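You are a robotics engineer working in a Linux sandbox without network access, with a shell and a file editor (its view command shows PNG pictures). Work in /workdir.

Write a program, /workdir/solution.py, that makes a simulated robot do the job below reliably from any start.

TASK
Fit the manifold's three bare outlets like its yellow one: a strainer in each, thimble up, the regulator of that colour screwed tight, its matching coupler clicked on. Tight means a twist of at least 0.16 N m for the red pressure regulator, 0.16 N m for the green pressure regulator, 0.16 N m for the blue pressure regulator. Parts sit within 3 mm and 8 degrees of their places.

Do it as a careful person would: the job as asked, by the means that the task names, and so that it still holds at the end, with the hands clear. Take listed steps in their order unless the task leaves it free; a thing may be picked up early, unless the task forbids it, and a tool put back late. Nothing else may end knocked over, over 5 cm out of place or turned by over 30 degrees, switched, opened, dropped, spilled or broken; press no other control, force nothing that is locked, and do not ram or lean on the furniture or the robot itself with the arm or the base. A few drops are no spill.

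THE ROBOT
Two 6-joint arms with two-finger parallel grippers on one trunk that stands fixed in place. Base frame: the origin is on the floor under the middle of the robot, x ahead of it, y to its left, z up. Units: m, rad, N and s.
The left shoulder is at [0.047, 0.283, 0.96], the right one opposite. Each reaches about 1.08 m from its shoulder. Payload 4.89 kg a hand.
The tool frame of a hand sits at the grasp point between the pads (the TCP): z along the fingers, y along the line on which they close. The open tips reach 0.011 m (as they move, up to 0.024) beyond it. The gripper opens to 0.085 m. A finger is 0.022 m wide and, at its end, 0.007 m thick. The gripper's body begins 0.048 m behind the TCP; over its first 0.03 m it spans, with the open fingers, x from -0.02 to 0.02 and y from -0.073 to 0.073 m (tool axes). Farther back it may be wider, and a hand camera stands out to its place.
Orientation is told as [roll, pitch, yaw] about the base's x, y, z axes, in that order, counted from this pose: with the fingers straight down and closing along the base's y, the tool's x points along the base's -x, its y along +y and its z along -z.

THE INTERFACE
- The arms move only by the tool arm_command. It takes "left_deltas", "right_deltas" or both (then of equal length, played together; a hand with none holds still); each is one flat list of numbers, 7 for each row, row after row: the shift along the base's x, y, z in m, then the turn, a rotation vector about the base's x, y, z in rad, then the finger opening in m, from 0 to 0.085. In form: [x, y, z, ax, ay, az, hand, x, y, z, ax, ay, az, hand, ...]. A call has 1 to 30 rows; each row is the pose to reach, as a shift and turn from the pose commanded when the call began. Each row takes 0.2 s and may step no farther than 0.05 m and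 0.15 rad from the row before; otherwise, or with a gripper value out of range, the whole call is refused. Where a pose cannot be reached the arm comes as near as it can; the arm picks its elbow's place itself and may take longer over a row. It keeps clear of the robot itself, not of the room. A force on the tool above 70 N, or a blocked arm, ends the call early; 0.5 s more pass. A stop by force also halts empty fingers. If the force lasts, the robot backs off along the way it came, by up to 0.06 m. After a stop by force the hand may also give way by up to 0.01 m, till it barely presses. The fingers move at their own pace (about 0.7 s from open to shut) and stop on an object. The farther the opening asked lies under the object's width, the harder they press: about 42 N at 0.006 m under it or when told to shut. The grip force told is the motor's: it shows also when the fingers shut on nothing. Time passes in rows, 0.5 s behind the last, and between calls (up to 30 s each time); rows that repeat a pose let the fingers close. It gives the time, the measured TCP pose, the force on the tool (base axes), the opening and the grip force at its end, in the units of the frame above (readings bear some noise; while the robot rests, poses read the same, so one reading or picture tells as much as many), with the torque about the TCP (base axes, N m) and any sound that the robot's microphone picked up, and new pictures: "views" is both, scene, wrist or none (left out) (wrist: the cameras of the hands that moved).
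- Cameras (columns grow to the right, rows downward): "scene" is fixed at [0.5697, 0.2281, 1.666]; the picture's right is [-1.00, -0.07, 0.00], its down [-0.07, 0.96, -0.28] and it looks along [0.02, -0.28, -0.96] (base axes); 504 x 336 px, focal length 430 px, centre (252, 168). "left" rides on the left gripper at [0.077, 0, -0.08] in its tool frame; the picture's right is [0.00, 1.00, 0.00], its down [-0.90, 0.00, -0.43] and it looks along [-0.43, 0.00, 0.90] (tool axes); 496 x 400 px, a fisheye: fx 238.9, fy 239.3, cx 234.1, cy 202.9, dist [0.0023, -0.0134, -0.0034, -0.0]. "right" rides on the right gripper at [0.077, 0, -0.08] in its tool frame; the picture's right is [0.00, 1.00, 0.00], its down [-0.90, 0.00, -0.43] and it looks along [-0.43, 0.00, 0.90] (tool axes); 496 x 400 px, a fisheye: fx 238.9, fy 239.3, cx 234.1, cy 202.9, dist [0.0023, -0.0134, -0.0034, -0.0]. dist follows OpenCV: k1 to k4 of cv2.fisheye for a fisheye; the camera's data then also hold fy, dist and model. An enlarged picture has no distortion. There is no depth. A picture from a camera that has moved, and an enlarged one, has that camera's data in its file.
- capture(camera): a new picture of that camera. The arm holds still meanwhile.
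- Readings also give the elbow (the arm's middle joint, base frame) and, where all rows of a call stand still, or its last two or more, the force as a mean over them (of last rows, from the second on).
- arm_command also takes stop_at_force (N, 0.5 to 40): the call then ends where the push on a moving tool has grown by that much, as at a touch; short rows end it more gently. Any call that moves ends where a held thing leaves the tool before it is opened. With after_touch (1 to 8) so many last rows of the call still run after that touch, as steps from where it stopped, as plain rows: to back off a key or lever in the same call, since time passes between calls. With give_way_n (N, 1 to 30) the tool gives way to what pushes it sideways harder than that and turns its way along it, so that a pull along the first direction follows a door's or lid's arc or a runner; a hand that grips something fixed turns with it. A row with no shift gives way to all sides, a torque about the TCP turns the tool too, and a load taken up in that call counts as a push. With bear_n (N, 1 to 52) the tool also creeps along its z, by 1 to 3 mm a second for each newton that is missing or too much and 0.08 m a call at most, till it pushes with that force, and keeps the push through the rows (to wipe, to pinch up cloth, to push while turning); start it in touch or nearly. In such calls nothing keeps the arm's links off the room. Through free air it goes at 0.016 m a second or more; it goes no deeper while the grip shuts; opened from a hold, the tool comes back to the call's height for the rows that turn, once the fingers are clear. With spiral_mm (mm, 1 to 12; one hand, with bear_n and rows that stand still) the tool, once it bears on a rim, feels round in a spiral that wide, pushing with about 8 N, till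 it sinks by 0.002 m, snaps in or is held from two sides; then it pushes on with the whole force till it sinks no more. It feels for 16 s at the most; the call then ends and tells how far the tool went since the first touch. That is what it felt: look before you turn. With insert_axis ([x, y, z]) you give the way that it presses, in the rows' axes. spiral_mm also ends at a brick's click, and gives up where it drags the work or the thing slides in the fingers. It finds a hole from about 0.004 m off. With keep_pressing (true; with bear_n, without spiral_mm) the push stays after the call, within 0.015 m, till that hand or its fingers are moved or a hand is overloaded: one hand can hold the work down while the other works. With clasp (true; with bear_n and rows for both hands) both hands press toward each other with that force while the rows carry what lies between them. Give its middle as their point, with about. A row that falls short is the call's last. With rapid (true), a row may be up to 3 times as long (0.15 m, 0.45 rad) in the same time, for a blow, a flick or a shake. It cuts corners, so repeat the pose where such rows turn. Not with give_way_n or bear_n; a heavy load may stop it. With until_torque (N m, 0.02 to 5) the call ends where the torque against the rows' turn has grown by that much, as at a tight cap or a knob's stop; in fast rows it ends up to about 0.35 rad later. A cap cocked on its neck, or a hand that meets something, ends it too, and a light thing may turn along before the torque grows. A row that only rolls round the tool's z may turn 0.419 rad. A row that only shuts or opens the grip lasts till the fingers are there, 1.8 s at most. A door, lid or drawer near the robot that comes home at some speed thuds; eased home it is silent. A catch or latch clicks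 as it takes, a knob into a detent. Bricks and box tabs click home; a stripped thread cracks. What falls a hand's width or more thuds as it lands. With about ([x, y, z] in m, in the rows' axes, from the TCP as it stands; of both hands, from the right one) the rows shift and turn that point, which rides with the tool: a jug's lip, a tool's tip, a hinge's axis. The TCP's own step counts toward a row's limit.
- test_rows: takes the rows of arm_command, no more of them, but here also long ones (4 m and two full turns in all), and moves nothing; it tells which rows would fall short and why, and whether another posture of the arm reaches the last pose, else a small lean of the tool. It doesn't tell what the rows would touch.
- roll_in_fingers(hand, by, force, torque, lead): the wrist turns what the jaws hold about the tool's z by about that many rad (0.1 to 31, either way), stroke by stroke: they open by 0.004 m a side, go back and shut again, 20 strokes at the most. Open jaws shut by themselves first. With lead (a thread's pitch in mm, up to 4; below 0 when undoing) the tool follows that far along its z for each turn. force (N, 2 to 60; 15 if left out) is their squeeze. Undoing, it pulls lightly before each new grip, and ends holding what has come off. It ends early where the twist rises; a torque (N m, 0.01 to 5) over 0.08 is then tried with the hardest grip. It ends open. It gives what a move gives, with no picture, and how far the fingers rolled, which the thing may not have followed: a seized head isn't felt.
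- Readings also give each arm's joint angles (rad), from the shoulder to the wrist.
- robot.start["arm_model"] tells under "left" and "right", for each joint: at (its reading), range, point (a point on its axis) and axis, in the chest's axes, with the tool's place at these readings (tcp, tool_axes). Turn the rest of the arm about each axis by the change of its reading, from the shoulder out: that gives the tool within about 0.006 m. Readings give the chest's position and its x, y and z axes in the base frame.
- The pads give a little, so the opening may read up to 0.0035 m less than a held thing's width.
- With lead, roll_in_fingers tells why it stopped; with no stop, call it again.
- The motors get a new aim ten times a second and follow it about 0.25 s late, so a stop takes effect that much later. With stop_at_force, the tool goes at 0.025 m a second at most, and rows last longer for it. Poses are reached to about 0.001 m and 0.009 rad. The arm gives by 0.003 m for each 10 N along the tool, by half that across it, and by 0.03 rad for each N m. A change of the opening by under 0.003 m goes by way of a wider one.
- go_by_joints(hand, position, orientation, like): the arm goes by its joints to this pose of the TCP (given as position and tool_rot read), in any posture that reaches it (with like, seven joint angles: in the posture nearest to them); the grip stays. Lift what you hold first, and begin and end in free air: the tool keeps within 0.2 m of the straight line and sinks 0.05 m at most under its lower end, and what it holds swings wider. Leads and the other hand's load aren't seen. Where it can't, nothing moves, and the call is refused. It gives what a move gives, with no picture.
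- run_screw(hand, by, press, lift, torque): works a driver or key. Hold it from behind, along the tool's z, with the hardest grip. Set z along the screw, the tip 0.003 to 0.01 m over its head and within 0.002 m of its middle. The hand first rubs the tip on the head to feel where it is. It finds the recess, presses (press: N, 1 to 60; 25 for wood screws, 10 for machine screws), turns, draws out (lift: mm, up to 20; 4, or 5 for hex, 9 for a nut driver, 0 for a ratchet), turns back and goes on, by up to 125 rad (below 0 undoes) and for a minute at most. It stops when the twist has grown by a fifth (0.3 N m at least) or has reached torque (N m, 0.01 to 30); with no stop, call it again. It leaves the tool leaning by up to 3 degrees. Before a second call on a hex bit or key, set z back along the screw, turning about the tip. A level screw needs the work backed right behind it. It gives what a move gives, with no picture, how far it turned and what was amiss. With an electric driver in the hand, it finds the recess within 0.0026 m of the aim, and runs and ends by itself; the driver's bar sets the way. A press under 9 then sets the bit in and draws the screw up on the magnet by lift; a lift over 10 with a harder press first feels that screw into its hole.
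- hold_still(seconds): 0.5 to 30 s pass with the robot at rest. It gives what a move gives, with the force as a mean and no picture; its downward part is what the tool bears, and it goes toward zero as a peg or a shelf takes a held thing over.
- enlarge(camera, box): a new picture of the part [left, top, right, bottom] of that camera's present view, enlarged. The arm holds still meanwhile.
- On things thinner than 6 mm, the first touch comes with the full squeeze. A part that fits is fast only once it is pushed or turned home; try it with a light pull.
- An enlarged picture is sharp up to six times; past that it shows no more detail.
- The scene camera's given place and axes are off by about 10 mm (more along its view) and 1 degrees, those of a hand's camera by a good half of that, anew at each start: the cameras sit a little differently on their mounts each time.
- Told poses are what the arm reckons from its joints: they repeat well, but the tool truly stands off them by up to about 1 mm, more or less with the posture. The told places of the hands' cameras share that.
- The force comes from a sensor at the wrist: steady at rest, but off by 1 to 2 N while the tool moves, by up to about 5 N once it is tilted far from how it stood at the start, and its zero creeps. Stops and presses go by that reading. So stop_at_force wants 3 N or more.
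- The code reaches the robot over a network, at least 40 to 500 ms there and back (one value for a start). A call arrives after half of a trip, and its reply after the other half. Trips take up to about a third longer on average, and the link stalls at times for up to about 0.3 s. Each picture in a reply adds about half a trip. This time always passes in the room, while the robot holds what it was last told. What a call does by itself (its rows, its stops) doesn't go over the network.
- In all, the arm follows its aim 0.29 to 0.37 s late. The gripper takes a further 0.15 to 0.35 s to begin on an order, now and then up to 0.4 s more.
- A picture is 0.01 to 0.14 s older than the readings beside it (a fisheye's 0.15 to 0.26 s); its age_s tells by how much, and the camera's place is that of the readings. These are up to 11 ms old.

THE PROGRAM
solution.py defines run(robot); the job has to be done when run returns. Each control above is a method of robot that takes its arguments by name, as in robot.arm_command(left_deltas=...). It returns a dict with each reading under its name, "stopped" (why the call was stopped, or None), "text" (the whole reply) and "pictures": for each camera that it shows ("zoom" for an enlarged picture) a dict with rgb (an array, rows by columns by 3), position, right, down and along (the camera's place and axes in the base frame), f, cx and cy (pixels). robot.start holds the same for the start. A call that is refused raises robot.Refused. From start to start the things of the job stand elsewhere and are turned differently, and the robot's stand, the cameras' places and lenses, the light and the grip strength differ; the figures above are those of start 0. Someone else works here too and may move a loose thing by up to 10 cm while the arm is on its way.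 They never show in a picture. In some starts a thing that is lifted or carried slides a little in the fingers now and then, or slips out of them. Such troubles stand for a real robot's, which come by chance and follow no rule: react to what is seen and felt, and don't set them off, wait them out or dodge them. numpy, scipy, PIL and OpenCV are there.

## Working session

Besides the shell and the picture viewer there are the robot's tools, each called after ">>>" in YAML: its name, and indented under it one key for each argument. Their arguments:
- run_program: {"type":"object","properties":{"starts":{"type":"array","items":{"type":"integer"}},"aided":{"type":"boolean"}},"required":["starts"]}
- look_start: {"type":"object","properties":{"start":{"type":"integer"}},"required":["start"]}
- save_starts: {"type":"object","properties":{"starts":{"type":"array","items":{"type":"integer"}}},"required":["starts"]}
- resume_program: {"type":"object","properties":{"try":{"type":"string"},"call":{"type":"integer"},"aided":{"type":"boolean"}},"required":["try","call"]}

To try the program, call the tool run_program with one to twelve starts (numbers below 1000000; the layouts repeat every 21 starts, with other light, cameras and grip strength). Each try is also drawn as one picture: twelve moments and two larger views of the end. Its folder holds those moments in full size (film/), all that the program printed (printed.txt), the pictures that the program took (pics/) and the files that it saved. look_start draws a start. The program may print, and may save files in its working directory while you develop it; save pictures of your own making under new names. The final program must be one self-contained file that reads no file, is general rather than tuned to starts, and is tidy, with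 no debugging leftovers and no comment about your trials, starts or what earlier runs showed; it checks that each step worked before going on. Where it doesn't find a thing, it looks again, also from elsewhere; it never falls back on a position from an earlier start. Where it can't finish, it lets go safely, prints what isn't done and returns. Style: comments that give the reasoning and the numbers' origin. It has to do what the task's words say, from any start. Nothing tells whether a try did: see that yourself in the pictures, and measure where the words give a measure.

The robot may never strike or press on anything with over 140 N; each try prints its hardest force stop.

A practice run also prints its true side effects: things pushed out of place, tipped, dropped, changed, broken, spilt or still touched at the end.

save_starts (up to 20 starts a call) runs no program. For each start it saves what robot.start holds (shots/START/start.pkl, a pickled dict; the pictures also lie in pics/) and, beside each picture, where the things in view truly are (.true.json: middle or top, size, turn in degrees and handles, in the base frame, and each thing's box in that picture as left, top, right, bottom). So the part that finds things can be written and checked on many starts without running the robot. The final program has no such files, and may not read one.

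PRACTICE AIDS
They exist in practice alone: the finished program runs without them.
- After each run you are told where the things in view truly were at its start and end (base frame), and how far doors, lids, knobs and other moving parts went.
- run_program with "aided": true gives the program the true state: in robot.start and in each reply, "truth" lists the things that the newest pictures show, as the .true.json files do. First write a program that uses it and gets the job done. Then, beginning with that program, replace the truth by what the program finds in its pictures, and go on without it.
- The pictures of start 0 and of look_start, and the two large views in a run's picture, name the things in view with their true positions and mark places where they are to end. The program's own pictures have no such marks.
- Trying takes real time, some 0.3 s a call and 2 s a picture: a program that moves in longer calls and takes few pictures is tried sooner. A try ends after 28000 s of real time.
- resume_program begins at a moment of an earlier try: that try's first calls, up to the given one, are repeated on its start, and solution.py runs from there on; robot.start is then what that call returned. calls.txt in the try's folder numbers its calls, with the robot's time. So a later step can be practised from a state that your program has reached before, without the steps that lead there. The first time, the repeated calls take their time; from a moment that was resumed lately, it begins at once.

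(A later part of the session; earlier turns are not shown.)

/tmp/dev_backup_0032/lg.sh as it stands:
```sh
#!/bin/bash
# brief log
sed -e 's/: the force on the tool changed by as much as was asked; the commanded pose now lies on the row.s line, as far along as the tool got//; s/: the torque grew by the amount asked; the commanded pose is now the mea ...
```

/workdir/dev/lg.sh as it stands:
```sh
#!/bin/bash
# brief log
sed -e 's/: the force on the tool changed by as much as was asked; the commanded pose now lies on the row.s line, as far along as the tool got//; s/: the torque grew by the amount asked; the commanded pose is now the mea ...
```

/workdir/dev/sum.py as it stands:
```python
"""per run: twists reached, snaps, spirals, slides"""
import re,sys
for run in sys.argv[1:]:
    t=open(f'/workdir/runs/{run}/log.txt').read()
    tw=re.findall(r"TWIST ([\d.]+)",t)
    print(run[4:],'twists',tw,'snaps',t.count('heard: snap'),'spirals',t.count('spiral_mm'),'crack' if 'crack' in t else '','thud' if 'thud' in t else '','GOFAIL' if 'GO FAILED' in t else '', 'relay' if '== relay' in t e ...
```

>>> run_program:
  starts: [41,50,51,52,53,54,55,56,57,58,59,60]

```text
start 41: the program ran to its end; ended at 553 s after 361 calls; force stops 0; side effects: none; picture: runs/028_start41/film.png
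truly, at the start (base frame, m): thimble strainer middle [0.478, -0.093, 0.731], turned 110.0 degrees; thimble strainer middle [0.609, 0.248, 0.731], turned -126.0 degrees; thimble strainer middle [0.614, -0.046, 0.731], turned -169.0 degrees; red pressure regulator middle [0.428, -0.103, 0.752], turned -23.0 degrees; red hose coupler middle [0.533, 0.07, 0.744], turned -41.0 degrees; green pressure regulator middle [0.521, 0.279, 0.752], turned 147.0 degrees; green hose coupler middle [0.652, 0.141, 0.744], turned -98.0 degrees; blue pressure regulator middle [0.446, 0.018, 0.752], turned 164.0 degrees; blue hose coupler middle [0.545, -0.083, 0.744], turned -135.0 degrees; sealed battery No. 1 middle [0.73, 0.2, 0.77], turned -86.0 degrees; measuring jug middle [0.78, -0.13, 0.792], turned 70.0 degrees; sealed battery No. 2 middle [0.71, 0.02, 0.77], turned -93.0 degrees; tape measure middle [0.85, 0.2, 0.753], turned -60.0 degrees
truly, at the end (base frame, m): thimble strainer middle [0.575, -0.018, 0.793], turned 108.0 degrees; thimble strainer middle [0.575, 0.054, 0.793], turned -161.0 degrees; red pressure regulator middle [0.575, 0.126, 0.809], turned 23.0 degrees; red hose coupler middle [0.575, 0.126, 0.846], turned -42.0 degrees; green pressure regulator middle [0.575, 0.054, 0.809], turned 147.0 degrees; green hose coupler middle [0.575, 0.054, 0.846], turned -83.0 degrees; blue pressure regulator middle [0.575, -0.018, 0.809], turned 134.0 degrees; blue hose coupler middle [0.575, -0.018, 0.846], turned -158.0 degrees
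[552] end, real seconds 521 cpu 26

start 50: the program ran to its end; ended at 655 s after 359 calls; force stops 0; side effects: none; picture: runs/028_start50/film.png
truly, at the start (base frame, m): thimble strainer middle [0.696, 0.043, 0.731], turned -88.0 degrees; thimble strainer middle [0.64, 0.209, 0.731], turned 5.0 degrees; thimble strainer middle [0.657, 0.025, 0.731], turned -77.0 degrees; red pressure regulator middle [0.772, -0.168, 0.752], turned 143.0 degrees; red hose coupler middle [0.747, 0.043, 0.744], turned 37.0 degrees; green pressure regulator middle [0.715, 0.238, 0.752], turned 56.0 degrees; green hose coupler middle [0.768, -0.092, 0.744], turned 165.0 degrees; blue pressure regulator middle [0.656, 0.094, 0.752], turned 105.0 degrees; blue hose coupler middle [0.889, -0.155, 0.744], turned 57.0 degrees
truly, at the end (base frame, m): thimble strainer middle [0.825, 0.004, 0.793], turned -80.0 degrees; thimble strainer middle [0.825, 0.075, 0.793], turned 29.0 degrees; thimble strainer middle [0.825, -0.068, 0.793], turned -41.0 degrees; red pressure regulator middle [0.825, 0.076, 0.809], turned 166.0 degrees; red hose coupler middle [0.825, 0.076, 0.846], turned 37.0 degrees; green pressure regulator middle [0.825, 0.004, 0.809], turned 27.0 degrees; green hose coupler middle [0.825, 0.004, 0.846], turned 179.0 degrees; blue pressure regulator middle [0.825, -0.068, 0.809], turned 104.0 degrees; blue hose coupler middle [0.825, -0.068, 0.846], turned 48.0 degrees
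[292] The regulator for the green outlet: the part is no longer where it was.
[654] end, real seconds 565 cpu 24

start 51: the program ran to its end; ended at 632 s after 358 calls; force stops 0; side effects: none; picture: runs/028_start51/film.png
truly, at the start (base frame, m): thimble strainer middle [0.768, 0.079, 0.731], turned 75.0 degrees; thimble strainer middle [0.749, -0.223, 0.731], turned -33.0 degrees; thimble strainer middle [0.704, -0.023, 0.731], turned -172.0 degrees; red pressure regulator middle [0.714, -0.11, 0.752], turned 163.0 degrees; red hose coupler middle [0.852, 0.262, 0.744], turned 18.0 degrees; green pressure regulator middle [0.711, 0.235, 0.752], turned 31.0 degrees; green hose coupler middle [0.84, -0.173, 0.744], turned -91.0 degrees; blue pressure regulator middle [0.876, 0.032, 0.752], turned 146.0 degrees; blue hose coupler middle [0.751, 0.175, 0.744], turned 54.0 degrees
truly, at the end (base frame, m): thimble strainer middle [0.825, 0.075, 0.793], turned 99.0 degrees; thimble strainer middle [0.824, -0.068, 0.793], turned -33.0 degrees; thimble strainer middle [0.824, 0.004, 0.793], turned -171.0 degrees; red pressure regulator middle [0.825, 0.076, 0.809], turned 128.0 degrees; red hose coupler middle [0.825, 0.076, 0.846], turned 18.0 degrees; green pressure regulator middle [0.825, 0.004, 0.809], turned 39.0 degrees; green hose coupler middle [0.825, 0.004, 0.846], turned -69.0 degrees; blue pressure regulator middle [0.825, -0.068, 0.809], turned 169.0 degrees; blue hose coupler middle [0.825, -0.068, 0.846], turned 54.0 degrees
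[631] end, real seconds 547 cpu 22

start 52: the program ran to its end; ended at 620 s after 376 calls; force stops 0; side effects: none; picture: runs/028_start52/film.png
truly, at the start (base frame, m): thimble strainer middle [0.783, 0.124, 0.731], turned 35.0 degrees; thimble strainer middle [0.855, -0.303, 0.731], turned -49.0 degrees; thimble strainer middle [0.819, -0.224, 0.731], turned -107.0 degrees; red pressure regulator middle [0.693, -0.21, 0.752], turned -20.0 degrees; red hose coupler middle [0.723, -0.094, 0.744], turned -43.0 degrees; green pressure regulator middle [0.81, 0.207, 0.752], turned -126.0 degrees; green hose coupler middle [0.619, -0.236, 0.744], turned 51.0 degrees; blue pressure regulator middle [0.824, -0.099, 0.752], turned 47.0 degrees; blue hose coupler middle [0.629, 0.01, 0.744], turned -34.0 degrees
truly, at the end (base frame, m): thimble strainer middle [0.775, -0.218, 0.793], turned 49.0 degrees; thimble strainer middle [0.775, -0.146, 0.793], turned -48.0 degrees; thimble strainer middle [0.775, -0.074, 0.793], turned -76.0 degrees; red pressure regulator middle [0.775, -0.074, 0.809], turned -57.0 degrees; red hose coupler middle [0.775, -0.074, 0.846], turned -28.0 degrees; green pressure regulator middle [0.775, -0.146, 0.809], turned -168.0 degrees; green hose coupler middle [0.775, -0.146, 0.846], turned 50.0 degrees; blue pressure regulator middle [0.775, -0.218, 0.809], turned 47.0 degrees; blue hose coupler middle [0.775, -0.218, 0.846], turned -34.0 degrees
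[75] The strainer for the red outlet: the fingers did not close on the part.
[619] end, real seconds 555 cpu 30

start 53: the program ran to its end; ended at 611 s after 370 calls; force stops 0; side effects: none; picture: runs/028_start53/film.png
truly, at the start (base frame, m): thimble strainer middle [0.737, 0.013, 0.731], turned -156.0 degrees; thimble strainer middle [0.625, 0.209, 0.731], turned -12.0 degrees; thimble strainer middle [0.699, 0.135, 0.731], turned -95.0 degrees; red pressure regulator middle [0.627, 0.069, 0.752], turned -37.0 degrees; red hose coupler middle [0.633, -0.019, 0.744], turned -117.0 degrees; green pressure regulator middle [0.827, 0.164, 0.752], turned -42.0 degrees; green hose coupler middle [0.705, 0.196, 0.744], turned -157.0 degrees; blue pressure regulator middle [0.767, 0.296, 0.752], turned 106.0 degrees; blue hose coupler middle [0.84, 0.059, 0.744], turned -73.0 degrees; measuring jug middle [0.98, -0.18, 0.792], turned 70.0 degrees; sealed battery No. 2 middle [0.91, -0.03, 0.77], turned -93.0 degrees
truly, at the end (base frame, m): thimble strainer middle [0.774, 0.004, 0.793], turned -58.0 degrees; red pressure regulator middle [0.775, 0.076, 0.809], turned 14.0 degrees; red hose coupler middle [0.775, 0.076, 0.846], turned -117.0 degrees; green pressure regulator middle [0.775, 0.004, 0.809], turned -49.0 degrees; green hose coupler middle [0.775, 0.004, 0.846], turned -166.0 degrees; blue pressure regulator middle [0.775, -0.068, 0.809], turned 105.0 degrees; blue hose coupler middle [0.775, -0.068, 0.846], turned -82.0 degrees
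[611] end, real seconds 552 cpu 34

start 54: the program ran to its end; ended at 633 s after 355 calls; force stops 0; side effects: none; picture: runs/028_start54/film.png
truly, at the start (base frame, m): thimble strainer middle [0.628, 0.321, 0.731], turned 12.0 degrees; thimble strainer middle [0.472, 0.464, 0.731], turned 23.0 degrees; thimble strainer middle [0.51, 0.427, 0.731], turned 124.0 degrees; red pressure regulator middle [0.52, 0.517, 0.752], turned 128.0 degrees; red hose coupler middle [0.598, 0.385, 0.744], turned -100.0 degrees; green pressure regulator middle [0.355, 0.704, 0.752], turned 51.0 degrees; green hose coupler middle [0.777, 0.362, 0.744], turned -19.0 degrees; blue pressure regulator middle [0.719, 0.533, 0.752], turned 110.0 degrees; blue hose coupler middle [0.734, 0.41, 0.744], turned 53.0 degrees; sealed battery No. 1 middle [0.658, 0.728, 0.77], turned -41.0 degrees; sealed battery No. 2 middle [0.771, 0.587, 0.77], turned -48.0 degrees
truly, at the end (base frame, m): thimble strainer middle [0.702, 0.465, 0.793], turned -2.0 degrees; thimble strainer middle [0.6, 0.566, 0.793], turned -12.0 degrees; red pressure regulator middle [0.6, 0.566, 0.809], turned 91.0 degrees; red hose coupler middle [0.6, 0.566, 0.846], turned -101.0 degrees; green pressure regulator middle [0.651, 0.515, 0.809], turned 57.0 degrees; green hose coupler middle [0.651, 0.515, 0.846], turned -49.0 degrees; blue pressure regulator middle [0.702, 0.465, 0.809], turned 140.0 degrees; blue hose coupler middle [0.702, 0.465, 0.846], turned -6.0 degrees; top tool cabinet drawer middle [0.645, -0.645, 0.852], slid to 0.0 (shut 0.0, open 0.375)
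truly, parts that move: top tool cabinet drawer slides from 0 (shut) to 375 (open) mm: 0 at the start, 0 to 0 on the way, 0 at the end
[64] The strainer for the blue outlet: the fingers did not close on the part.
[632] end, real seconds 550 cpu 17

start 55: the program ran to its end; ended at 590 s after 378 calls; force stops 0; side effects: none; picture: runs/028_start55/film.png
truly, at the start (base frame, m): thimble strainer middle [0.637, 0.171, 0.731], turned -114.0 degrees; thimble strainer middle [0.563, -0.013, 0.731], turned 81.0 degrees; thimble strainer middle [0.582, -0.056, 0.731], turned -166.0 degrees; red pressure regulator middle [0.564, -0.186, 0.752], turned -156.0 degrees; red hose coupler middle [0.74, 0.144, 0.744], turned 126.0 degrees; green pressure regulator middle [0.534, 0.057, 0.752], turned -135.0 degrees; green hose coupler middle [0.736, 0.012, 0.744], turned -110.0 degrees; blue pressure regulator middle [0.634, 0.006, 0.752], turned -128.0 degrees; blue hose coupler middle [0.499, -0.191, 0.744], turned -143.0 degrees; sealed battery No. 1 middle [0.83, 0.1, 0.77], turned -86.0 degrees; sealed battery No. 2 middle [0.81, -0.08, 0.77], turned -93.0 degrees; measuring jug middle [0.88, -0.23, 0.792], turned 70.0 degrees; red array lead middle [0.79, 0.507, 0.723]; red test probe middle [0.992, 0.308, 0.726], turned -90.0 degrees; tape measure middle [0.95, 0.1, 0.753], turned -60.0 degrees; black test probe middle [0.992, 0.351, 0.726], turned -90.0 degrees
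truly, at the end (base frame, m): thimble strainer middle [0.675, 0.026, 0.793], turned -77.0 degrees; thimble strainer middle [0.675, -0.046, 0.793], turned 77.0 degrees; thimble strainer middle [0.675, -0.118, 0.793], turned -166.0 degrees; red pressure regulator middle [0.675, 0.026, 0.809], turned -113.0 degrees; red hose coupler middle [0.675, 0.026, 0.846], turned 126.0 degrees; green pressure regulator middle [0.675, -0.046, 0.809], turned -135.0 degrees; green hose coupler middle [0.675, -0.046, 0.846], turned -124.0 degrees; blue pressure regulator middle [0.675, -0.118, 0.809], turned -105.0 degrees; blue hose coupler middle [0.675, -0.118, 0.846], turned -143.0 degrees
[589] end, real seconds 564 cpu 24

start 56: the program ran to its end; ended at 635 s after 373 calls; force stops 0; side effects: none; picture: runs/028_start56/film.png
truly, at the start (base frame, m): thimble strainer middle [0.835, -0.15, 0.731], turned -153.0 degrees; thimble strainer middle [0.817, 0.252, 0.731], turned -63.0 degrees; thimble strainer middle [0.777, -0.15, 0.731], turned -174.0 degrees; red pressure regulator middle [0.723, -0.23, 0.752], turned -152.0 degrees; red hose coupler middle [0.714, 0.269, 0.744], turned 156.0 degrees; green pressure regulator middle [0.767, 0.19, 0.752], turned -5.0 degrees; green hose coupler middle [0.797, -0.055, 0.744], turned 27.0 degrees; blue pressure regulator middle [0.931, -0.021, 0.752], turned 150.0 degrees; blue hose coupler middle [0.95, -0.204, 0.744], turned 37.0 degrees
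truly, at the end (base frame, m): thimble strainer middle [0.875, -0.068, 0.793], turned -161.0 degrees; thimble strainer middle [0.875, 0.076, 0.793], turned -33.0 degrees; thimble strainer middle [0.875, 0.004, 0.793], turned -165.0 degrees; red pressure regulator middle [0.875, 0.076, 0.809], turned -107.0 degrees; red hose coupler middle [0.875, 0.076, 0.846], turned 157.0 degrees; green pressure regulator middle [0.875, 0.004, 0.809], turned -5.0 degrees; green hose coupler middle [0.875, 0.004, 0.846], turned 27.0 degrees; blue pressure regulator middle [0.875, -0.068, 0.809], turned 172.0 degrees; blue hose coupler middle [0.875, -0.068, 0.846], turned 37.0 degrees
[634] end, real seconds 543 cpu 21

start 57: the program ran to its end; ended at 826 s after 427 calls; force stops 0; side effects: none; picture: runs/028_start57/film.png
truly, at the start (base frame, m): thimble strainer middle [0.906, -0.222, 0.731], turned -79.0 degrees; thimble strainer middle [0.836, -0.04, 0.731], turned 61.0 degrees; thimble strainer middle [0.776, -0.22, 0.731], turned -165.0 degrees; red pressure regulator middle [0.69, 0.07, 0.752], turned 150.0 degrees; red hose coupler middle [0.856, 0.159, 0.744], turned 163.0 degrees; green pressure regulator middle [0.748, -0.16, 0.752], turned -124.0 degrees; green hose coupler middle [0.708, -0.087, 0.744], turned 166.0 degrees; blue pressure regulator middle [0.801, 0.044, 0.752], turned 110.0 degrees; blue hose coupler middle [0.724, -0.246, 0.744], turned -112.0 degrees
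truly, at the end (base frame, m): thimble strainer middle [0.875, -0.024, 0.793], turned 84.0 degrees; thimble strainer middle [0.875, -0.096, 0.793], turned -150.0 degrees; red pressure regulator middle [0.875, -0.024, 0.809], turned -171.0 degrees; red hose coupler middle [0.875, -0.024, 0.846], turned 164.0 degrees; green pressure regulator middle [0.875, -0.096, 0.809], turned -117.0 degrees; green hose coupler middle [0.875, -0.096, 0.846], turned 166.0 degrees; blue pressure regulator middle [0.875, -0.168, 0.809], turned 117.0 degrees; blue hose coupler middle [0.875, -0.168, 0.846], turned 99.0 degrees
[675] Setting the coupler on the blue outlet: the part slipped out of the fingers.
[687] The coupler for the blue outlet: no coupler stands on the outlet.
[825] end, real seconds 692 cpu 23

start 58: the program ran to its end; ended at 570 s after 352 calls; force stops 0; side effects: none; picture: runs/028_start58/film.png
truly, at the start (base frame, m): thimble strainer middle [0.688, 0.238, 0.731], turned -123.0 degrees; thimble strainer middle [0.795, 0.286, 0.731], turned -57.0 degrees; thimble strainer middle [0.838, 0.058, 0.731], turned -163.0 degrees; red pressure regulator middle [0.662, -0.174, 0.752], turned 84.0 degrees; red hose coupler middle [0.712, 0.407, 0.744], turned -83.0 degrees; green pressure regulator middle [0.659, 0.066, 0.752], turned -154.0 degrees; green hose coupler middle [0.662, 0.143, 0.744], turned 164.0 degrees; blue pressure regulator middle [0.618, 0.298, 0.752], turned 10.0 degrees; blue hose coupler middle [0.738, -0.094, 0.744], turned -135.0 degrees
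truly, at the end (base frame, m): thimble strainer middle [0.776, 0.054, 0.793], turned -152.0 degrees; thimble strainer middle [0.775, 0.126, 0.793], turned -51.0 degrees; thimble strainer middle [0.775, -0.018, 0.793], turned -163.0 degrees; red pressure regulator middle [0.775, 0.126, 0.809], turned 126.0 degrees; red hose coupler middle [0.775, 0.126, 0.846], turned -83.0 degrees; green pressure regulator middle [0.775, 0.054, 0.809], turned 176.0 degrees; green hose coupler middle [0.775, 0.054, 0.846], turned 164.0 degrees; blue pressure regulator middle [0.775, -0.018, 0.809], turned 10.0 degrees; blue hose coupler middle [0.775, -0.018, 0.846], turned -141.0 degrees
[569] end, real seconds 528 cpu 24

start 59: the program ran to its end; ended at 546 s after 351 calls; force stops 0; side effects: none; picture: runs/028_start59/film.png
truly, at the start (base frame, m): thimble strainer middle [0.701, -0.033, 0.731], turned 86.0 degrees; thimble strainer middle [0.696, 0.258, 0.731], turned -172.0 degrees; thimble strainer middle [0.653, 0.122, 0.731], turned 124.0 degrees; red pressure regulator middle [0.746, -0.179, 0.752], turned -150.0 degrees; red hose coupler middle [0.685, 0.068, 0.744], turned -94.0 degrees; green pressure regulator middle [0.83, -0.065, 0.752], turned -146.0 degrees; green hose coupler middle [0.831, -0.155, 0.744], turned 137.0 degrees; blue pressure regulator middle [0.837, 0.013, 0.752], turned 174.0 degrees; blue hose coupler middle [0.697, -0.267, 0.744], turned 88.0 degrees
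truly, at the end (base frame, m): thimble strainer middle [0.775, -0.118, 0.793], turned 85.0 degrees; thimble strainer middle [0.775, 0.026, 0.793], turned 159.0 degrees; thimble strainer middle [0.776, -0.046, 0.793], turned 124.0 degrees; red pressure regulator middle [0.775, 0.026, 0.809], turned 150.0 degrees; red hose coupler middle [0.775, 0.026, 0.846], turned -94.0 degrees; green pressure regulator middle [0.775, -0.046, 0.809], turned 177.0 degrees; green hose coupler middle [0.775, -0.046, 0.846], turned 129.0 degrees; blue pressure regulator middle [0.775, -0.118, 0.809], turned 173.0 degrees; blue hose coupler middle [0.775, -0.118, 0.846], turned 88.0 degrees
[545] end, real seconds 497 cpu 21

start 60: the program ran to its end; ended at 567 s after 359 calls; force stops 0; side effects: none; picture: runs/028_start60/film.png
truly, at the start (base frame, m): thimble strainer middle [0.417, 0.135, 0.731], turned -54.0 degrees; thimble strainer middle [0.598, -0.225, 0.731], turned -156.0 degrees; thimble strainer middle [0.531, -0.068, 0.731], turned -86.0 degrees; red pressure regulator middle [0.501, -0.238, 0.752], turned -22.0 degrees; red hose coupler middle [0.542, 0.198, 0.744], turned -26.0 degrees; green pressure regulator middle [0.506, -0.132, 0.752], turned 51.0 degrees; green hose coupler middle [0.54, -0.009, 0.744], turned 87.0 degrees; blue pressure regulator middle [0.642, 0.121, 0.752], turned -100.0 degrees; blue hose coupler middle [0.493, 0.115, 0.744], turned -63.0 degrees; measuring jug middle [0.78, -0.23, 0.792], turned 70.0 degrees; sealed battery No. 2 middle [0.71, -0.08, 0.77], turned -93.0 degrees; sealed battery No. 1 middle [0.73, 0.1, 0.77], turned -86.0 degrees; red array lead middle [0.69, 0.507, 0.723]; red test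 probe middle [0.892, 0.308, 0.726], turned -90.0 degrees; black test probe middle [0.892, 0.351, 0.726], turned -90.0 degrees; red test lead middle [0.907, 0.259, 0.727]
truly, at the end (base frame, m): thimble strainer middle [0.575, 0.026, 0.793], turned -84.0 degrees; thimble strainer middle [0.575, -0.118, 0.793], turned -157.0 degrees; thimble strainer middle [0.575, -0.046, 0.793], turned -64.0 degrees; red pressure regulator middle [0.575, 0.026, 0.809], turned -60.0 degrees; red hose coupler middle [0.575, 0.026, 0.846], turned -4.0 degrees; green pressure regulator middle [0.575, -0.046, 0.809], turned 50.0 degrees; green hose coupler middle [0.575, -0.046, 0.846], turned 87.0 degrees; blue pressure regulator middle [0.575, -0.118, 0.809], turned -115.0 degrees; blue hose coupler middle [0.575, -0.118, 0.846], turned -64.0 degrees; red array lead middle [0.69, 0.507, 0.723]
[566] end, real seconds 511 cpu 23
```

```bash
cd /workdir; python3 dev/sum.py $(ls runs | grep ^028_) | cut -c1-250; for s in 52 54; do dev/lg.sh 028_start$s | cut -c1-230 | grep -B8 -A22 -m1 "TROUBLE in pick"; echo; done
```

```text
start41 twists ['0.58', '0.32', '0.49'] snaps 3 spirals 0    
start50 twists ['0.58', '0.42', '0.51'] snaps 3 spirals 1    
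start51 twists ['0.42', '0.33', '0.35'] snaps 3 spirals 1    
start52 twists ['0.38', '0.50', '0.30'] snaps 3 spirals 0    
start53 twists ['0.30', '0.41', '0.49'] snaps 3 spirals 0    
start54 twists ['0.29', '0.43', '0.42'] snaps 3 spirals 0    
start55 twists ['0.37', '0.33', '0.39'] snaps 3 spirals 1    
start56 twists ['0.42', '0.52', '0.56'] snaps 3 spirals 1    
start57 twists ['0.26', '0.41', '0.38'] snaps 3 spirals 0  thud GOFAIL relay
start58 twists ['0.64', '0.47', '0.56'] snaps 3 spirals 1    
start59 twists ['0.38', '0.66', '0.39'] snaps 3 spirals 0    
start60 twists ['0.57', '0.49', '0.66'] snaps 3 spirals 0    
[  62.9 #56]    exam pic 56 red strainer [900.  238.3 731.6] ax[ 0.25 -0.95 -0.18] s0.28 c0.74 d[-5.2 -3.  -0.1] | red strainer [915.3 236.6 731.6] ax[-0.48  0.86 -0.18] s0.26 c0.76 d[ 4.5  1.3 -0.1] | red strainer [861.4 257.6 73
[  62.9 #57]    exam pic 57 red strainer [983.4 197.1 732.4] ax[-0.34  0.84 -0.43] s0.16 c0.61 d[7.  2.  0.8] | red strainer [981.6 182.7 731.9] ax[-0.41 -0.87 -0.28] s0.12 c0.58 d[ 6.9 -2.2  0.3] | red strainer [975.9 187.  731.6
[  62.9 #57] look left rc(723,-94); rs(783,123); bc(629,10); br(824,-99); rr(694,-210); gc(619,-237); rs(856,-303); rs(819,-225); gr(810,207)
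[  62.9 #57] === FIT red strainer [782.6 123.3 721.1] ax s0.78 -> red left cost 0.3 h8 tilt 0.00 aside 0 yaws 0.00 0.52
[  62.9 #57] == pick ['red strainer [782.6 123.3 721.1] ax s0.78', 'left cost 0.3 h8 tilt 0.00 aside 0 yaws 0.00 0.52']
[  69.0 #59] look left rc(723,-94); rs(783,123); bc(629,10); br(824,-99); rr(694,-210); gc(619,-237); rs(856,-303); rs(819,-225); gr(810,207)
[  69.0 #60]    close pic 60 red strainer [782.9 124.  721.1] ax s0.88 c0.92 d[0.3 0.7 0. ]
[  73.4 #62]     {'saf': 6} -> None [0.7829, 0.1239, 0.7527] F [-0.38, 0.2, -0.14] T [-0.06, -0.09, 0.01] w 0.024
[  75.4 #63] TROUBLE in pick the fingers did not close on the part
[  75.4 #63] TROUBLE in pick the fingers did not close on the part
[  75.4 #63] TROUBLE in fit the fingers did not close on the part
[  75.4 #63] PRINT The strainer for the red outlet: the fingers did not close on the part.
[  75.4 #63] == recover
[  77.2 #64] === FIT red strainer [ 855.6 -303.5  721.1] ax s0.75 -> green right cost 1.0 h8 tilt 0.00 aside 0 yaws 0.00 0.00
[  82.2 #65] == pick ['red strainer [ 855.6 -303.5  721.1] ax s0.75', 'right cost 1.0 h8 tilt 0.00 aside 0 yaws 0.00 0.00']
[  86.4 #67] look right rc(723,-94); bc(629,10); br(824,-99); rr(694,-210); gc(619,-237); rs(856,-303); rs(819,-225); gr(810,207)
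[  86.4 #68]    close pic 68 red strainer [ 855.2 -303.3  721.1] ax s0.85 c0.93 d[-0.4  0.2  0. ]
[  90.8 #70]     {'saf': 6} -> None [0.8553, -0.3029, 0.7531] F [0.44, 0.06, 0.42] T [-0.01, 0.04, 0.02] w 0.0236
[  92.8 #71]    held [-0.0094  0.     31.9579] [-0. -0. -1.] w 0.0132 41.7
[  92.8 #71] == insert ['right', 'green', 0.00]
[  95.8 #72] == check_load ['right']
[  95.8 #73]    held [-0.0094  0.     31.9579] [-0. -0. -1.] w 0.0132
[  95.8 #74]    close pic 74 green outlet [ 775.  -146.4  788.3] ax s0.83 c0.94 d[-0.2 -0.1  0.1]
[ 101.3 #77]    settled [-0.2708 -0.0902  0.5013  0.     -0.0001 -2.513 ]
[ 103.0 #78]     {'saf': 6} -> stopped in row 5 [0.7756, -0.1463, 0.8145] F [0.3, -0.7, 1.0] T [0.07, 0.04, 0.01] w 0.0132
[ 103.0 #78]    let go at red strainer [ 775.6 -146.4  782.5] ax s0.75 F [ 0.3 -0.7  1. ]
[ 104.8 #79] == review ['strainer', 'green']
[ 106.6 #81]    close pic 81 red strainer [ 775.2 -146.4  783. ] ax[0.02 0.   1.  ] s0.74 c0.92 d[-0. -0.  0.]
[ 106.6 #81] === FIT red strainer [ 819.4 -224.7  721.1] ax s0.65 -> red right cost 1.5 h8 tilt 0.00 aside 0 yaws 0.00 0.52
[ 106.6 #81] == pick ['red strainer [ 819.4 -224.7  721.1] ax s0.65', 'right cost 1.5 h8 tilt 0.00 aside 0 yaws 0.00 0.52']
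[ 109.3 #83] look right rc(723,-94); bc(629,10); br(824,-99); rr(694,-210); gc(619,-237); rs(819,-225); gr(810,207)

[  45.2 #39] look left gr(355,704); rr(520,517); rs(472,464); rs(510,427); gc(777,361); rc(598,385); bc(734,410); rs(628,321); br(719,533)
[  52.4 #42] look left gr(355,704); rr(520,517); rs(472,464); rs(510,427); gc(777,361); rc(598,385); bc(734,410); rs(628,321); br(719,533)
[  52.4 #43] look left gr(355,704); rr(520,517); rs(472,464); rs(510,427); gc(777,361); rc(598,385); bc(734,410); rs(628,321); br(719,533)
[  52.4 #43] === FIT red strainer [628.3 320.9 720.1] ax s0.73 -> blue left cost 0.0 h8 tilt 0.00 aside 0 yaws 0.79 0.79
[  52.4 #43] == pick ['red strainer [628.3 320.9 720.1] ax s0.73', 'left cost 0.0 h8 tilt 0.00 aside 0 yaws 0.79 0.79']
[  56.9 #45] look left gr(355,704); rr(520,517); rs(472,464); rs(510,427); gc(777,361); rc(598,385); bc(734,410); rs(628,321); br(719,533)
[  56.9 #46]    close pic 46 red strainer [628.6 320.4 720.1] ax s0.84 c0.94 d[ 0.3 -0.4  0. ]
[  62.2 #48]     {'saf': 6} -> None [0.6287, 0.3201, 0.7516] F [-0.06, -0.38, 0.74] T [0.04, -0.05, -0.02] w 0.0236
[  64.3 #49] TROUBLE in pick the fingers did not close on the part
[  64.3 #49] TROUBLE in pick the fingers did not close on the part
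[  64.3 #49] TROUBLE in fit the fingers did not close on the part
[  64.3 #49] PRINT The strainer for the blue outlet: the fingers did not close on the part.
[  64.3 #49] == recover
[  66.3 #50] === FIT red strainer [510.3 427.3 720.1] ax s0.72 -> green left cost 0.1 h8 tilt 0.00 aside 0 yaws 0.79 0.79
[  66.3 #50] == pick ['red strainer [510.3 427.3 720.1] ax s0.72', 'left cost 0.1 h8 tilt 0.00 aside 0 yaws 0.79 0.79']
[  69.2 #52] look left gr(355,704); rr(520,517); rs(472,464); rs(510,427); gc(777,361); rc(598,385); bc(734,410); br(719,533)
[  69.2 #53]    close pic 53 red strainer [510.8 426.7 720.1] ax s0.89 c0.94 d[ 0.4 -0.6  0. ]
[  74.4 #55]     {'saf': 6} -> None [0.5115, 0.4262, 0.7525] F [-0.15, -0.29, 0.41] T [0.03, -0.01, 0.01] w 0.024
[  76.5 #56]    held [ 0.1933  0.     32.363 ] [ 0. -0. -1.] w 0.0132 24.9
[  76.5 #56] == insert ['left', 'green', 0.78]
[  79.7 #57] == check_load ['left']
[  79.7 #58]    held [ 0.1933  0.     32.363 ] [ 0. -0. -1.] w 0.0132
[  79.7 #59]    close pic 59 green outlet [651.6 514.9 787.3] ax s0.86 c0.96 d[ 0.1 -0.3  0.2]
[  88.2 #63]    settled [ 0.3212 -0.0498  0.3982  0.0038  2.829   3.7465]
[  90.0 #64]     {'saf': 6} -> stopped in row 5 [0.6516, 0.5153, 0.8137] F [-0.1, -0.1, 2.1] T [-0.02, -0.03, 0.01] w 0.0132
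[  90.0 #64]    let go at red strainer [651.6 515.2 781.3] ax s0.72 F [-0.1 -0.1  2.1]
[  92.0 #65] == review ['strainer', 'green']
[  93.9 #67]    close pic 67 red strainer [651.6 514.6 782. ] ax[0.02 0.01 1.  ] s0.71 c0.83 d[ 0.1 -0.6  0. ]
[  93.9 #67] === FIT red strainer [472.4 464.2 720.1] ax s0.71 -> red left cost 0.4 h8 tilt 0.00 aside 0 yaws 0.79 0.13
[  93.9 #67] == pick ['red strainer [472.4 464.2 720.1] ax s0.71', 'left cost 0.4 h8 tilt 0.00 aside 0 yaws 0.79 0.13']
[  97.4 #69] look left gr(355,704); rr(520,517); rs(472,464); gc(777,361); rc(598,385); bc(734,410); br(719,533)
```

```bash
cd /workdir; for s in 52 54; do dev/lg.sh 028_start$s | cut -c1-200 | grep -A14 -m1 "== search"; echo; done; dev/lg.sh 028_start57 | cut -c1-220 | grep -B12 -A32 -m1 "GO FAILED" | grep -v "^left_\|^right_\|^chest"
```

```text
[ 126.2 #95] == search [(<<run_path>.Shape object at 0x7fb40bf00440>, 'red')]
[ 134.4 #100]    exam pic 100 red strainer [767.  194.6 721.1] ax s0.82 c0.94 d[-0.5 -0.7  0. ] | red coupler [771.  197.2 721.1] ax s0.06 c0.57 d[-1.   0.1 -0. ] | red regulator [770.4 196.5 721.1] a
[ 134.4 #100] look left rc(723,-94); bc(629,10); br(824,-99); rr(694,-210); gc(619,-237); gr(810,207); rs(767,195)
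[ 134.4 #102]    exam pic 102 red strainer [984.5 195.1 732.4] ax[-0.32  0.85 -0.41] s0.24 c0.64 d[-7.9 -7.   0.7] | red strainer [994.2 208.3 731.4] ax[ 0.21 -0.97 -0.11] s0.21 c0.58 d[ 0.9  0.3 -0.3
[ 134.4 #103]    exam pic 103 red strainer [876.7 236.3 731.5] ax[ 0.3   0.94 -0.16] s0.30 c0.63 d[-1.  -1.7 -0.2] | red strainer [874.  239.5 731.5] ax[ 0.82  0.55 -0.15] s0.28 c0.59 d[ 1.1 -0.3 -0.2
[ 134.4 #104]    exam pic 104 red strainer [998.4 117.3 732.3] ax[-0.45 -0.82 -0.37] s0.16 c0.59 d[2.4 0.2 0.6] | red strainer [1007.3  138.   732.2] ax[-0.31  0.88 -0.36] s0.13 c0.61 d[6.7 0.1 0.6] |
[ 134.4 #104] look left rc(723,-94); bc(629,10); br(824,-99); rr(694,-210); gc(619,-237); gr(810,207); rs(767,195)
[ 134.4 #104] === FIT red strainer [767.  194.6 721.1] ax s0.82 -> blue right cost 1.7 h8 tilt 0.20 aside 0 yaws 0.13 0.00
[ 143.3 #105] == pick ['red strainer [767.  194.6 721.1] ax s0.82', 'right cost 1.7 h8 tilt 0.20 aside 0 yaws 0.13 0.00']
[ 148.6 #108]    exam pic 108 red strainer [845.5 273.5 731.4] ax[-0.83 -0.54 -0.14] s0.25 c0.70 d[ 0.  -3.5 -0.2] | red strainer [863.4 277.4 721.1] ax s0.24 c0.76 d[-0.3 -4.7 -0. ] | red strainer [8
[ 148.6 #109]    exam pic 109 red strainer [894.8 234.3 731.8] ax[ 0.15  0.96 -0.23] s0.46 c0.72 d[9.  3.8 0.1] | red strainer [896.8 234.1 731.8] ax[ 0.01  0.97 -0.25] s0.43 c0.77 d[6.9 1.8 0.2] | re
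[ 148.6 #109] look right rc(723,-94); bc(629,10); br(824,-99); rr(694,-210); gc(619,-237); gr(810,207); rs(767,195)
[ 148.6 #110]    close pic 110 red strainer [767.1 194.7 721.1] ax s0.78 c0.93 d[0.1 0.2 0. ]
[ 155.5 #112]     {'saf': 6} -> None [0.7623, 0.1938, 0.755] F [0.46, -0.23, 0.37] T [0.06, 0.09, 0.05] w 0.0236
[ 157.3 #113]    held [ 2.0903  0.     34.3353] [-0.2006 -0.     -0.9797] w 0.0132 41.8

[ 121.8 #84] == search [(<<run_path>.Shape object at 0x7fd48baa0440>, 'red')]
[ 125.5 #88]    exam pic 88 red strainer [632.9 268.8 720.1] ax s0.68 c0.94 d[-0.1 -0.3  0. ] | red coupler [637.5 270.3 720.1] ax s0.10 c0.52 d[-0.9  0.4 -0. ] | red regulator [638.4 269.3 720.1] ax 
[ 125.5 #88] look left gr(355,704); rr(520,517); gc(777,361); rc(598,385); bc(734,410); br(719,533); rs(633,269)
[ 125.5 #89] look left gr(355,704); rr(520,517); gc(777,361); rc(598,385); bc(734,410); br(719,533); rs(633,269)
[ 125.5 #89] === FIT red strainer [632.9 268.8 720.1] ax s0.68 -> blue left cost 0.0 h8 tilt 0.00 aside 0 yaws 0.79 0.79
[ 125.5 #89] == pick ['red strainer [632.9 268.8 720.1] ax s0.68', 'left cost 0.0 h8 tilt 0.00 aside 0 yaws 0.79 0.79']
[ 130.0 #91] look left gr(355,704); rr(520,517); gc(777,361); rc(598,385); bc(734,410); br(719,533); rs(633,269)
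[ 130.0 #92]    close pic 92 red strainer [632.9 268.4 720.1] ax s0.86 c0.94 d[ 0.  -0.3 -0. ]
[ 135.2 #94]     {'saf': 6} -> None [0.633, 0.2683, 0.7519] F [0.14, -0.29, 0.28] T [0.02, 0.04, 0.0] w 0.0244
[ 137.2 #95]    held [-0.0983  0.     31.765 ] [ 0.002  0.    -1.   ] w 0.0132 24.7
[ 137.2 #95] == insert ['left', 'blue', 0.78]
[ 140.6 #96] == check_load ['left']
[ 140.6 #97]    held [-0.0983  0.     31.765 ] [ 0.002  0.    -1.   ] w 0.0132
[ 140.6 #98]    close pic 98 blue outlet [702.5 463.9 787.4] ax s0.89 c0.98 d[ 0.1 -0.4  0.2]
[ 143.2 #99]    settled [ 0.3273  0.1015 -0.4996 -4.2444  1.4104 -1.2555]

[ 647.8 #335] == click ['green']
[ 655.5 #338]     {'saf': 24} -> stopped in row 9 ['heard: snap'] [0.8758, -0.0968, 0.8945] F [-3.26, -1.22, 24.45] T [-0.12, 0.03, 0.01] w 0.0
[ 659.4 #341]    close pic 341 green coupler [875.  -96.4 823.2] ax s0.67 c0.82 d[-0.1  0.1  0. ]
[ 659.4 #342]    close pic 342 green coupler [872.7 -96.2 832. ] ax[-0.04  0.01  1.  ] s0.43 c0.80 d[-2.4  0.3  0. ]
[ 659.4 #342] === FIT blue coupler [ 724.2 -245.8  721.7] ax s0.69 -> blue right cost 0.1 h5 tilt 0.00 aside 0 yaws -0.00 -0.00
[ 659.4 #342] == pick ['blue coupler [ 724.2 -245.8  721.7] ax s0.69', 'right cost 0.1 h5 tilt 0.00 aside 0 yaws -0.00 -0.00']
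[ 664.1 #344] look right bc(724,-246); rc(856,158)
[ 664.1 #345]    close pic 345 blue coupler [ 724.4 -246.   721.7] ax s0.73 c0.91 d[ 0.2 -0.2  0. ]
[ 670.3 #347]     {'saf': 6} -> None [0.7243, -0.246, 0.7502] F [-0.2, 0.63, 0.34] T [-0.07, -0.03, 0.01] w 0.038
[ 672.3 #348]    held [-0.1416  0.     28.5401] [ 0. -0. -1.] w 0.0276 19.9
[ 672.3 #348] == insert ['right', 'blue', -0.00]
[ 675.4 #349]     {} -> stopped in row 12: the held thing left the tool; the commanded pose is now the measured one ['heard: thud'] [0.8646, -0.1733, 0.9009] F [0.86, 2.14, 2.29] T [-0.11, 0.02, 0.0] w 0.0
[ 675.4 #349] GO FAILED from Pose(position=array([ 0.7243, -0.2461,  0.7502]), yaw=-0.01, tilt=np.float64(6.635413760846892e-20)) goals (Pose(position=array([ 0.7243, -0.2461,  0.8915]), yaw=-0.01, tilt=np.float64(6.6354
right joints allow a turn about the tool's z of: [2.793, -3.142]
heard: thud
stopped in row 12: the held thing left the tool; the commanded pose is now the measured one
[ 675.4 #349] TROUBLE in insert the part slipped out of the fingers
[ 675.4 #349] PRINT Setting the coupler on the blue outlet: the part slipped out of the fingers.
[ 675.4 #349] == recover
[ 677.3 #350] == review ['coupler', 'blue']
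[ 678.9 #352]    close pic 352 blue coupler [ 866.5 -168.5  832. ] ax[ 0.08 -0.01  1.  ] s0.17 c0.58 d[-8.2  0.   0. ]
[ 682.6 #354]    close pic 354 blue coupler [ 872.1 -174.5  832. ] ax[0.03 0.04 1.  ] s0.22 c0.64 d[-2.6 -6.   0. ]
[ 687.5 #356]    close pic 356 blue coupler [ 870.6 -163.3  832. ] ax[ 0.04 -0.03  1.  ] s0.20 c0.63 d[-4.2  5.2  0. ]
[ 687.5 #356] TROUBLE in review no coupler stands on the outlet
[ 687.5 #356] TROUBLE in fit no coupler stands on the outlet
```

```bash
cd /workdir/dev; git -c user.name=a -c user.email=a@b commit -qam "after 028"; awk 'length>110{print FILENAME": "FNR": "length}' p*.py | wc -l; awk 'length>119{print FILENAME": "FNR": "length}' p*.py; python3 -m pyflakes core.py; python3 -m pycodestyle --max-line-length=120 core.py 2>&1 | head; grep -n "#" p*.py | cut -c1-170; cat exp_drop.py
```

```text
20
p4_job.py: 176: 122
p4_job.py: 644: 120
python3.13: No module named pycodestyle
p1_see.py:24:# ------------------------------------------------------------------- shapes
p1_see.py:79:# The sections were measured by triangulation in enlarged pictures, to about 0.1 mm.
p1_see.py:90:# An outlet's height counts from its rim: coloured collar, threaded spigot, counterbore.
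p1_see.py:99:    entry: float        # where it first comes down over something
p1_see.py:100:    inside: float       # a foot lower than this has found the way in
p1_see.py:101:    rest: float         # where its own weight leaves it
p1_see.py:108:# A part that has fallen over rests on two of its rims, so its axis slopes by one of these angles.
p1_see.py:110:THREAD_TURN = 6 * np.pi     # from where a regulator rests to its seat
p1_see.py:113:USUAL_BENCH = 0.72      # a workbench's height: it only aims the first look, then it is measured
p1_see.py:129:        # Any direction that no resting part points along will do to fix the turn about the axis.
p1_see.py:189:# ----------------------------------------------------------------- pictures
p1_see.py:191:WOOD = np.array([1.16, 1.0, 0.84])      # the bench's red, green and blue in neutral light
p1_see.py:192:ROOM = np.array([1.09, 1.0, 0.90])      # the same for bench and floor together
p1_see.py:263:        r, g, b = cv2.split(self.rgb + 10)      # the 10 keeps the grain of black from counting
p1_see.py:264:        between = (r + b) / 2                   # is the green of both wood and grey, to within 2 %
p1_see.py:269:        # Each ramp starts past what wood and grey reach and ends at the paint in shadow.
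p1_see.py:319:    # The colour must be missing on the body's other faces and on a band round the painted one.
p1_see.py:358:        # An edge has to stand out from the grain, which is about 2 grey levels a pixel.
p1_see.py:419:    # A collar fills a quarter or more of the spot round its axis; more than that adds nothing.
p2_hand.py:3:# -------------------------------------------------------------------- hands
p2_hand.py:5:DOWN = np.diag([-1.0, 1.0, -1.0])       # the tool's axes with the fingers straight down
p2_hand.py:6:TIPS = 24 * MM                          # how far the tips lie beyond the TCP, up to 40 mm open
p2_hand.py:8:ROW_SHIFT, ROW_TURN = 0.04, 0.135       # a little under what a row may step
p2_hand.py:9:STIFFNESS = 1.8 / MM                    # N/m that a command past a hard contact presses with
p2_hand.py:11:# The arm's sizes, as robot.start["arm_model"] gives them.
p2_hand.py:14:WORK_STRETCH, FULL_STRETCH = 0.80, 0.812    # of 0.817: the elbow stays bent by 0.4 or 0.2 rad
p2_hand.py:15:MOST_ROLL = 2.65                        # the last joint ends at 3.05 rad
p2_hand.py:53:    width: float        # of the wall between them
p2_hand.py:54:    height: float       # of their lowest corner over the part's foot
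p2_hand.py:55:    cost: float = 0.0   # how much less it is liked than the plain grip
p2_hand.py:57:    aside: float = 0.0  # from the part's axis, to the camera's side
p2_hand.py:63:        # Beside the pipe there may be room only for a hand that is square to it.
p2_hand.py:67:        # A tilt dips one corner of the pads, so they stay higher.
p2_hand.py:78:    turned: float = 0.0     # from the yaw that has the camera on the side of the part's top
p2_hand.py:84:        # The tips go 4 mm past the axis, as far as that leaves 1 mm to the bench.
p2_hand.py:89:# A part is held by its body or, where that is hemmed in, 30 mm higher by its neck.
p2_hand.py:93:# Taken at these slants, a lying part is near enough upright when the wrist leans over the other way.
p2_hand.py:97:REACHING_TILTS = (0.0, 0.1, 0.2, 0.3, 0.4)      # each step adds 20 mm to the arm's reach
p2_hand.py:98:TILT_RANGE = (-1.1, 0.6)    # beyond these the gripper's plug or the camera would touch the bench
p2_hand.py:108:        # Where there is no room for the slant, the part is first moved as it lies, if need be by its ends.
p2_hand.py:121:    finger = [(-11, 11, y, y + 7, -14, 24),         # pad
p2_hand.py:122:              (-7, 7, y + 7, y + 13, -23, 18),      # its backing
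p2_hand.py:123:              (-14, 14, y, y + 31, -40, -17),       # knuckle
p2_hand.py:124:              (-14, 14, 0, y + 38, -56, -40),       # links
p2_hand.py:127:    body = [(-20, 20, -42, 42, -105, -49),          # palm
p2_hand.py:128:            (-38, 38, -38, 38, -170, -105),         # motor
p2_hand.py:129:            (-55, -30, -16, 16, -125, -85),         # plug
p2_hand.py:130:            (30, 65, -15, 15, -125, -95),           # the camera's bracket
p2_hand.py:131:            (65, 100, -15, 15, -115, -80),          # camera
p2_hand.py:132:            (-60, 60, -60, 60, -300, -170)]         # wrist
p2_hand.py:156:        self.bias = np.zeros(3)     # what this arm reads beyond the arm that was calibrated first
p2_hand.py:157:        self.held = None            # the part in the fingers, in the tool frame
p2_hand.py:159:        self.snapped = False        # whether a snap was heard since the part was gripped
p2_hand.py:177:        # The yaw counts on from the arm's own heading, as the last joint does.
p2_hand.py:198:        # Leaning far along the arm would fold the wrist against the forearm or down to the bench.
p2_hand.py:217:    # Motion
p2_hand.py:239:        # Still rows at the end let the lagging arm come to rest before it is read or looks.
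p2_hand.py:242:            # A call turns by less than half a turn, so that its rotation vectors are unambiguous.
p2_hand.py:288:    # The part in the fingers
p2_hand.py:317:    # Pictures
p3_bench.py:3:# ---------------------------------------------------------------- the bench
p3_bench.py:5:STACK_HEIGHT = 0.150        # of a finished outlet over the bench; nothing near it is taller
p3_bench.py:6:BOX_HEIGHT = 0.11           # of the batteries with their terminals
p3_bench.py:47:        # Closing the mask by 5 pixels fills the white lettering.
p3_bench.py:58:        # A box is at least five cells wide; plank gaps and black nuts are not.
p3_bench.py:72:# A pose costs more with each of these margins that the hand does not keep.
p3_bench.py:84:        # A clear jug does not show, so the far side of the bench counts as built up.
p4_job.py:3:# ------------------------------------------------------------------ the job
p4_job.py:5:CLEAR_HEIGHT = 0.215        # of the TCP over the bench: a held regulator clears the stacks by 20 mm
p4_job.py:6:HOVER = 0.10                # the same for the tips to clear any loose part by 12 mm
p4_job.py:7:TIGHT = 0.16                # N m, as the task asks
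p4_job.py:8:GOOD_MATCH, SURE_MATCH = 0.42, 0.52     # a part's own shape mostly scores over 0.55, anything else under 0.35
p4_job.py:33:    # Getting about
p4_job.py:54:            # A loose part may have been moved into the way unseen.
p4_job.py:63:    # Finding the manifold
p4_job.py:101:        # The mount's offset and turn, the manifold's middle and heading, and how sure each is.
p4_job.py:122:            # The arm's own errors leave misses of about 0.4 mm.
p4_job.py:150:    # Finding the parts
p4_job.py:169:        # A lying part is tried in so many ways that a bend in a red lead can score 0.45.
p4_job.py:191:            # Shadow can take a part's colour away, but not its edges; wood grain fits under half of them.
p4_job.py:207:        # Large patches go first: a regulator's red ring is then not taken for a strainer.
p4_job.py:212:                    # There is one of each kind but for the strainers, and no two stand in one place.
p4_job.py:255:        # Turned far round, the camera stands over the far side and sees behind the manifold.
p4_job.py:265:    # Planning
p4_job.py:280:        # Other things equal, the camera stays on the robot's side, with the clearest view.
p4_job.py:311:            # The next grip wants 70 mm of room, and may be the other hand's.
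p4_job.py:322:                # A part that stays lying should point at the robot, for the slanted grip.
p4_job.py:330:    # Handling a part
p4_job.py:337:        # Somebody may have moved the part or put another beside it, so the last look is from here.
p4_job.py:352:        # The pads give, so the opening reads up to 1.5 mm less than the width that they hold.
p4_job.py:364:            # The shift along the closing line only takes up what the calibration has left.
p4_job.py:384:        # From 30 mm over its entry the part leaves the seat in view.
p4_job.py:393:        # A chamfer's knock can end the move early, so it goes on for as long as it gets deeper.
p4_job.py:419:        # It rocks or rolls when it is let go.
p4_job.py:425:        # Such a strainer sticks out by 22 mm from the axis; the tips stay 1.5 mm over the rim.
p4_job.py:439:    # Making a part fast
p4_job.py:451:                    # The seconds that all strokes take: 6 for each new grip, and a tilt is worth avoiding.
p4_job.py:475:            # Upright, only the last joint turns, so it may go fast without leaving the axis.
p4_job.py:484:            # The torque about the regulator's axis, which a tilted hand's TCP is beside.
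p4_job.py:494:            # Over the last 0.45 rad the seal's drag grows to 0.29 N m.  Then the nut bottoms,
p4_job.py:495:            # and a step adds 0.3 N m at the most.
p4_job.py:508:            # Pushing with 4 N lets the thread catch and covers a stroke's travel of 1.4 mm.
p4_job.py:514:            # Two readings go into the twist, each with an error of up to 0.03 N m.
p4_job.py:530:        # It snaps at about 16 N; the second push is for a stiff one.
p4_job.py:539:    # Checking
p4_job.py:548:                # Seen along the arm, an outlet beyond its reach still shows between the fingers.
p4_job.py:551:                # A hand that has just let go only has to draw its tips off the part.
p4_job.py:556:            # The camera looks from 25 degrees aside, so taken at a wrong height a part seems off the axis.
p4_job.py:585:    # The whole job
p4_job.py:592:            # Strainers are all alike, so they go to the outlets in the order in which they stand.
p4_job.py:604:            # It may have been mistaken for something else, so it has to be found anew.
p4_job.py:615:            # The regulator hides the strainer for good, so this is the last chance to see it upset.
p4_job.py:621:            # A part that has left the fingers may still have come down on its outlet.
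p5_run.py:8:        # A strainer that is found upset sends its outlet back to the first stage.


# ---- practice-only: drop parts on purpose
LIMIT = 3000
_D = {"armed": False, "rng": None, "dropped": 0, "seen": []}
_ins = Job.insert
def _ins2(self, hand, colour, yaw):
    if _D["rng"] is None: _D["rng"] = np.random.default_rng(int(abs(self.robot.start["left_position"][0]) * 1e5) + SEED)
    key = (hand.held.shape.name, colour)
    if key not in _D["seen"]:
        _D["seen"].append(key); _D["armed"] = _D["rng"].random() < PROB
    return _ins(self, hand, colour, yaw)
Job.insert = _ins2
_send = Hand.send
def _send2(self, rows, **options):
    if _D["armed"] and self.held is not None and len(rows) > 6:
        _D["armed"] = False
        k = int(_D["rng"].integers(1, len(rows) - 4))
        rows = rows[:k + 4]
        deltas = [float(v) for n, row in enumerate(rows) for v in (*row, self.grip.width + 0.006 if n >= k else 0.0)]
        self.reply = self.robot.arm_command(**{f"{self.side}_deltas": deltas})
        print("DROP", self.held.colour, self.held.shape.name, np.round(self.position(), 3))
        return _send(self, [np.zeros(6)] * 5)
    return _send(self, rows, **options)
Hand.send = _send2
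_wrap(Job, "relay", None, lambda s, p: print("relay", _fmt(p)))
SEED, PROB = 0, 0.55bash: git: command not found
python3.13: No module named pyflakes
```

```bash
cd /workdir; mkdir -p dev/bak028 && cp dev/p*.py dev/debug.py dev/bak028/; grep -l -i "crack" runs/*/log.txt runs/*/printed.txt 2>/dev/null | head; grep -h -o "TWIST [0-9.]*" runs/*/log.txt | awk '{print $2}' | sort -n | tail -8 | tr '\n' ' '; echo; grep -h -o "TWIST [0-9.]*" runs/02[5-8]*/log.txt | awk '$2>0.1{print $2}' | sort -n | head -12 | tr '\n' ' '; echo; grep -h "TWIST 0.2[0-9]" runs/02[5-8]*/log.txt | cut -c1-200; grep -h -o "heard: [a-z ,]*" runs/*/log.txt | sort | uniq -c
```

```text
0.62 0.62 0.64 0.65 0.66 0.66 0.67 0.73 
0.26 0.29 0.30 0.30 0.31 0.31 0.32 0.33 0.33 0.35 0.35 0.36 
0.08 0.11 0.16 0.16 0.16 0.20 0.19 0.19 0.24 0.25 0.28 0.27 0.26 0.24 0.24 0.23 0.20 0.18 0.13 0.16 [ 278.1 #168] TWIST 0.29
0.19 0.20 0.19 0.21 0.24 0.27 0.25 0.23 0.21 0.21 0.19 0.16 0.16 0.15 0.21 0.23 0.20 0.17 0.18 0.20 [ 286.3 #168] TWIST 0.26
    162 heard: snap
      9 heard: thud
      2 heard: thud, thud
      2 heard: thud, thud, thud
```

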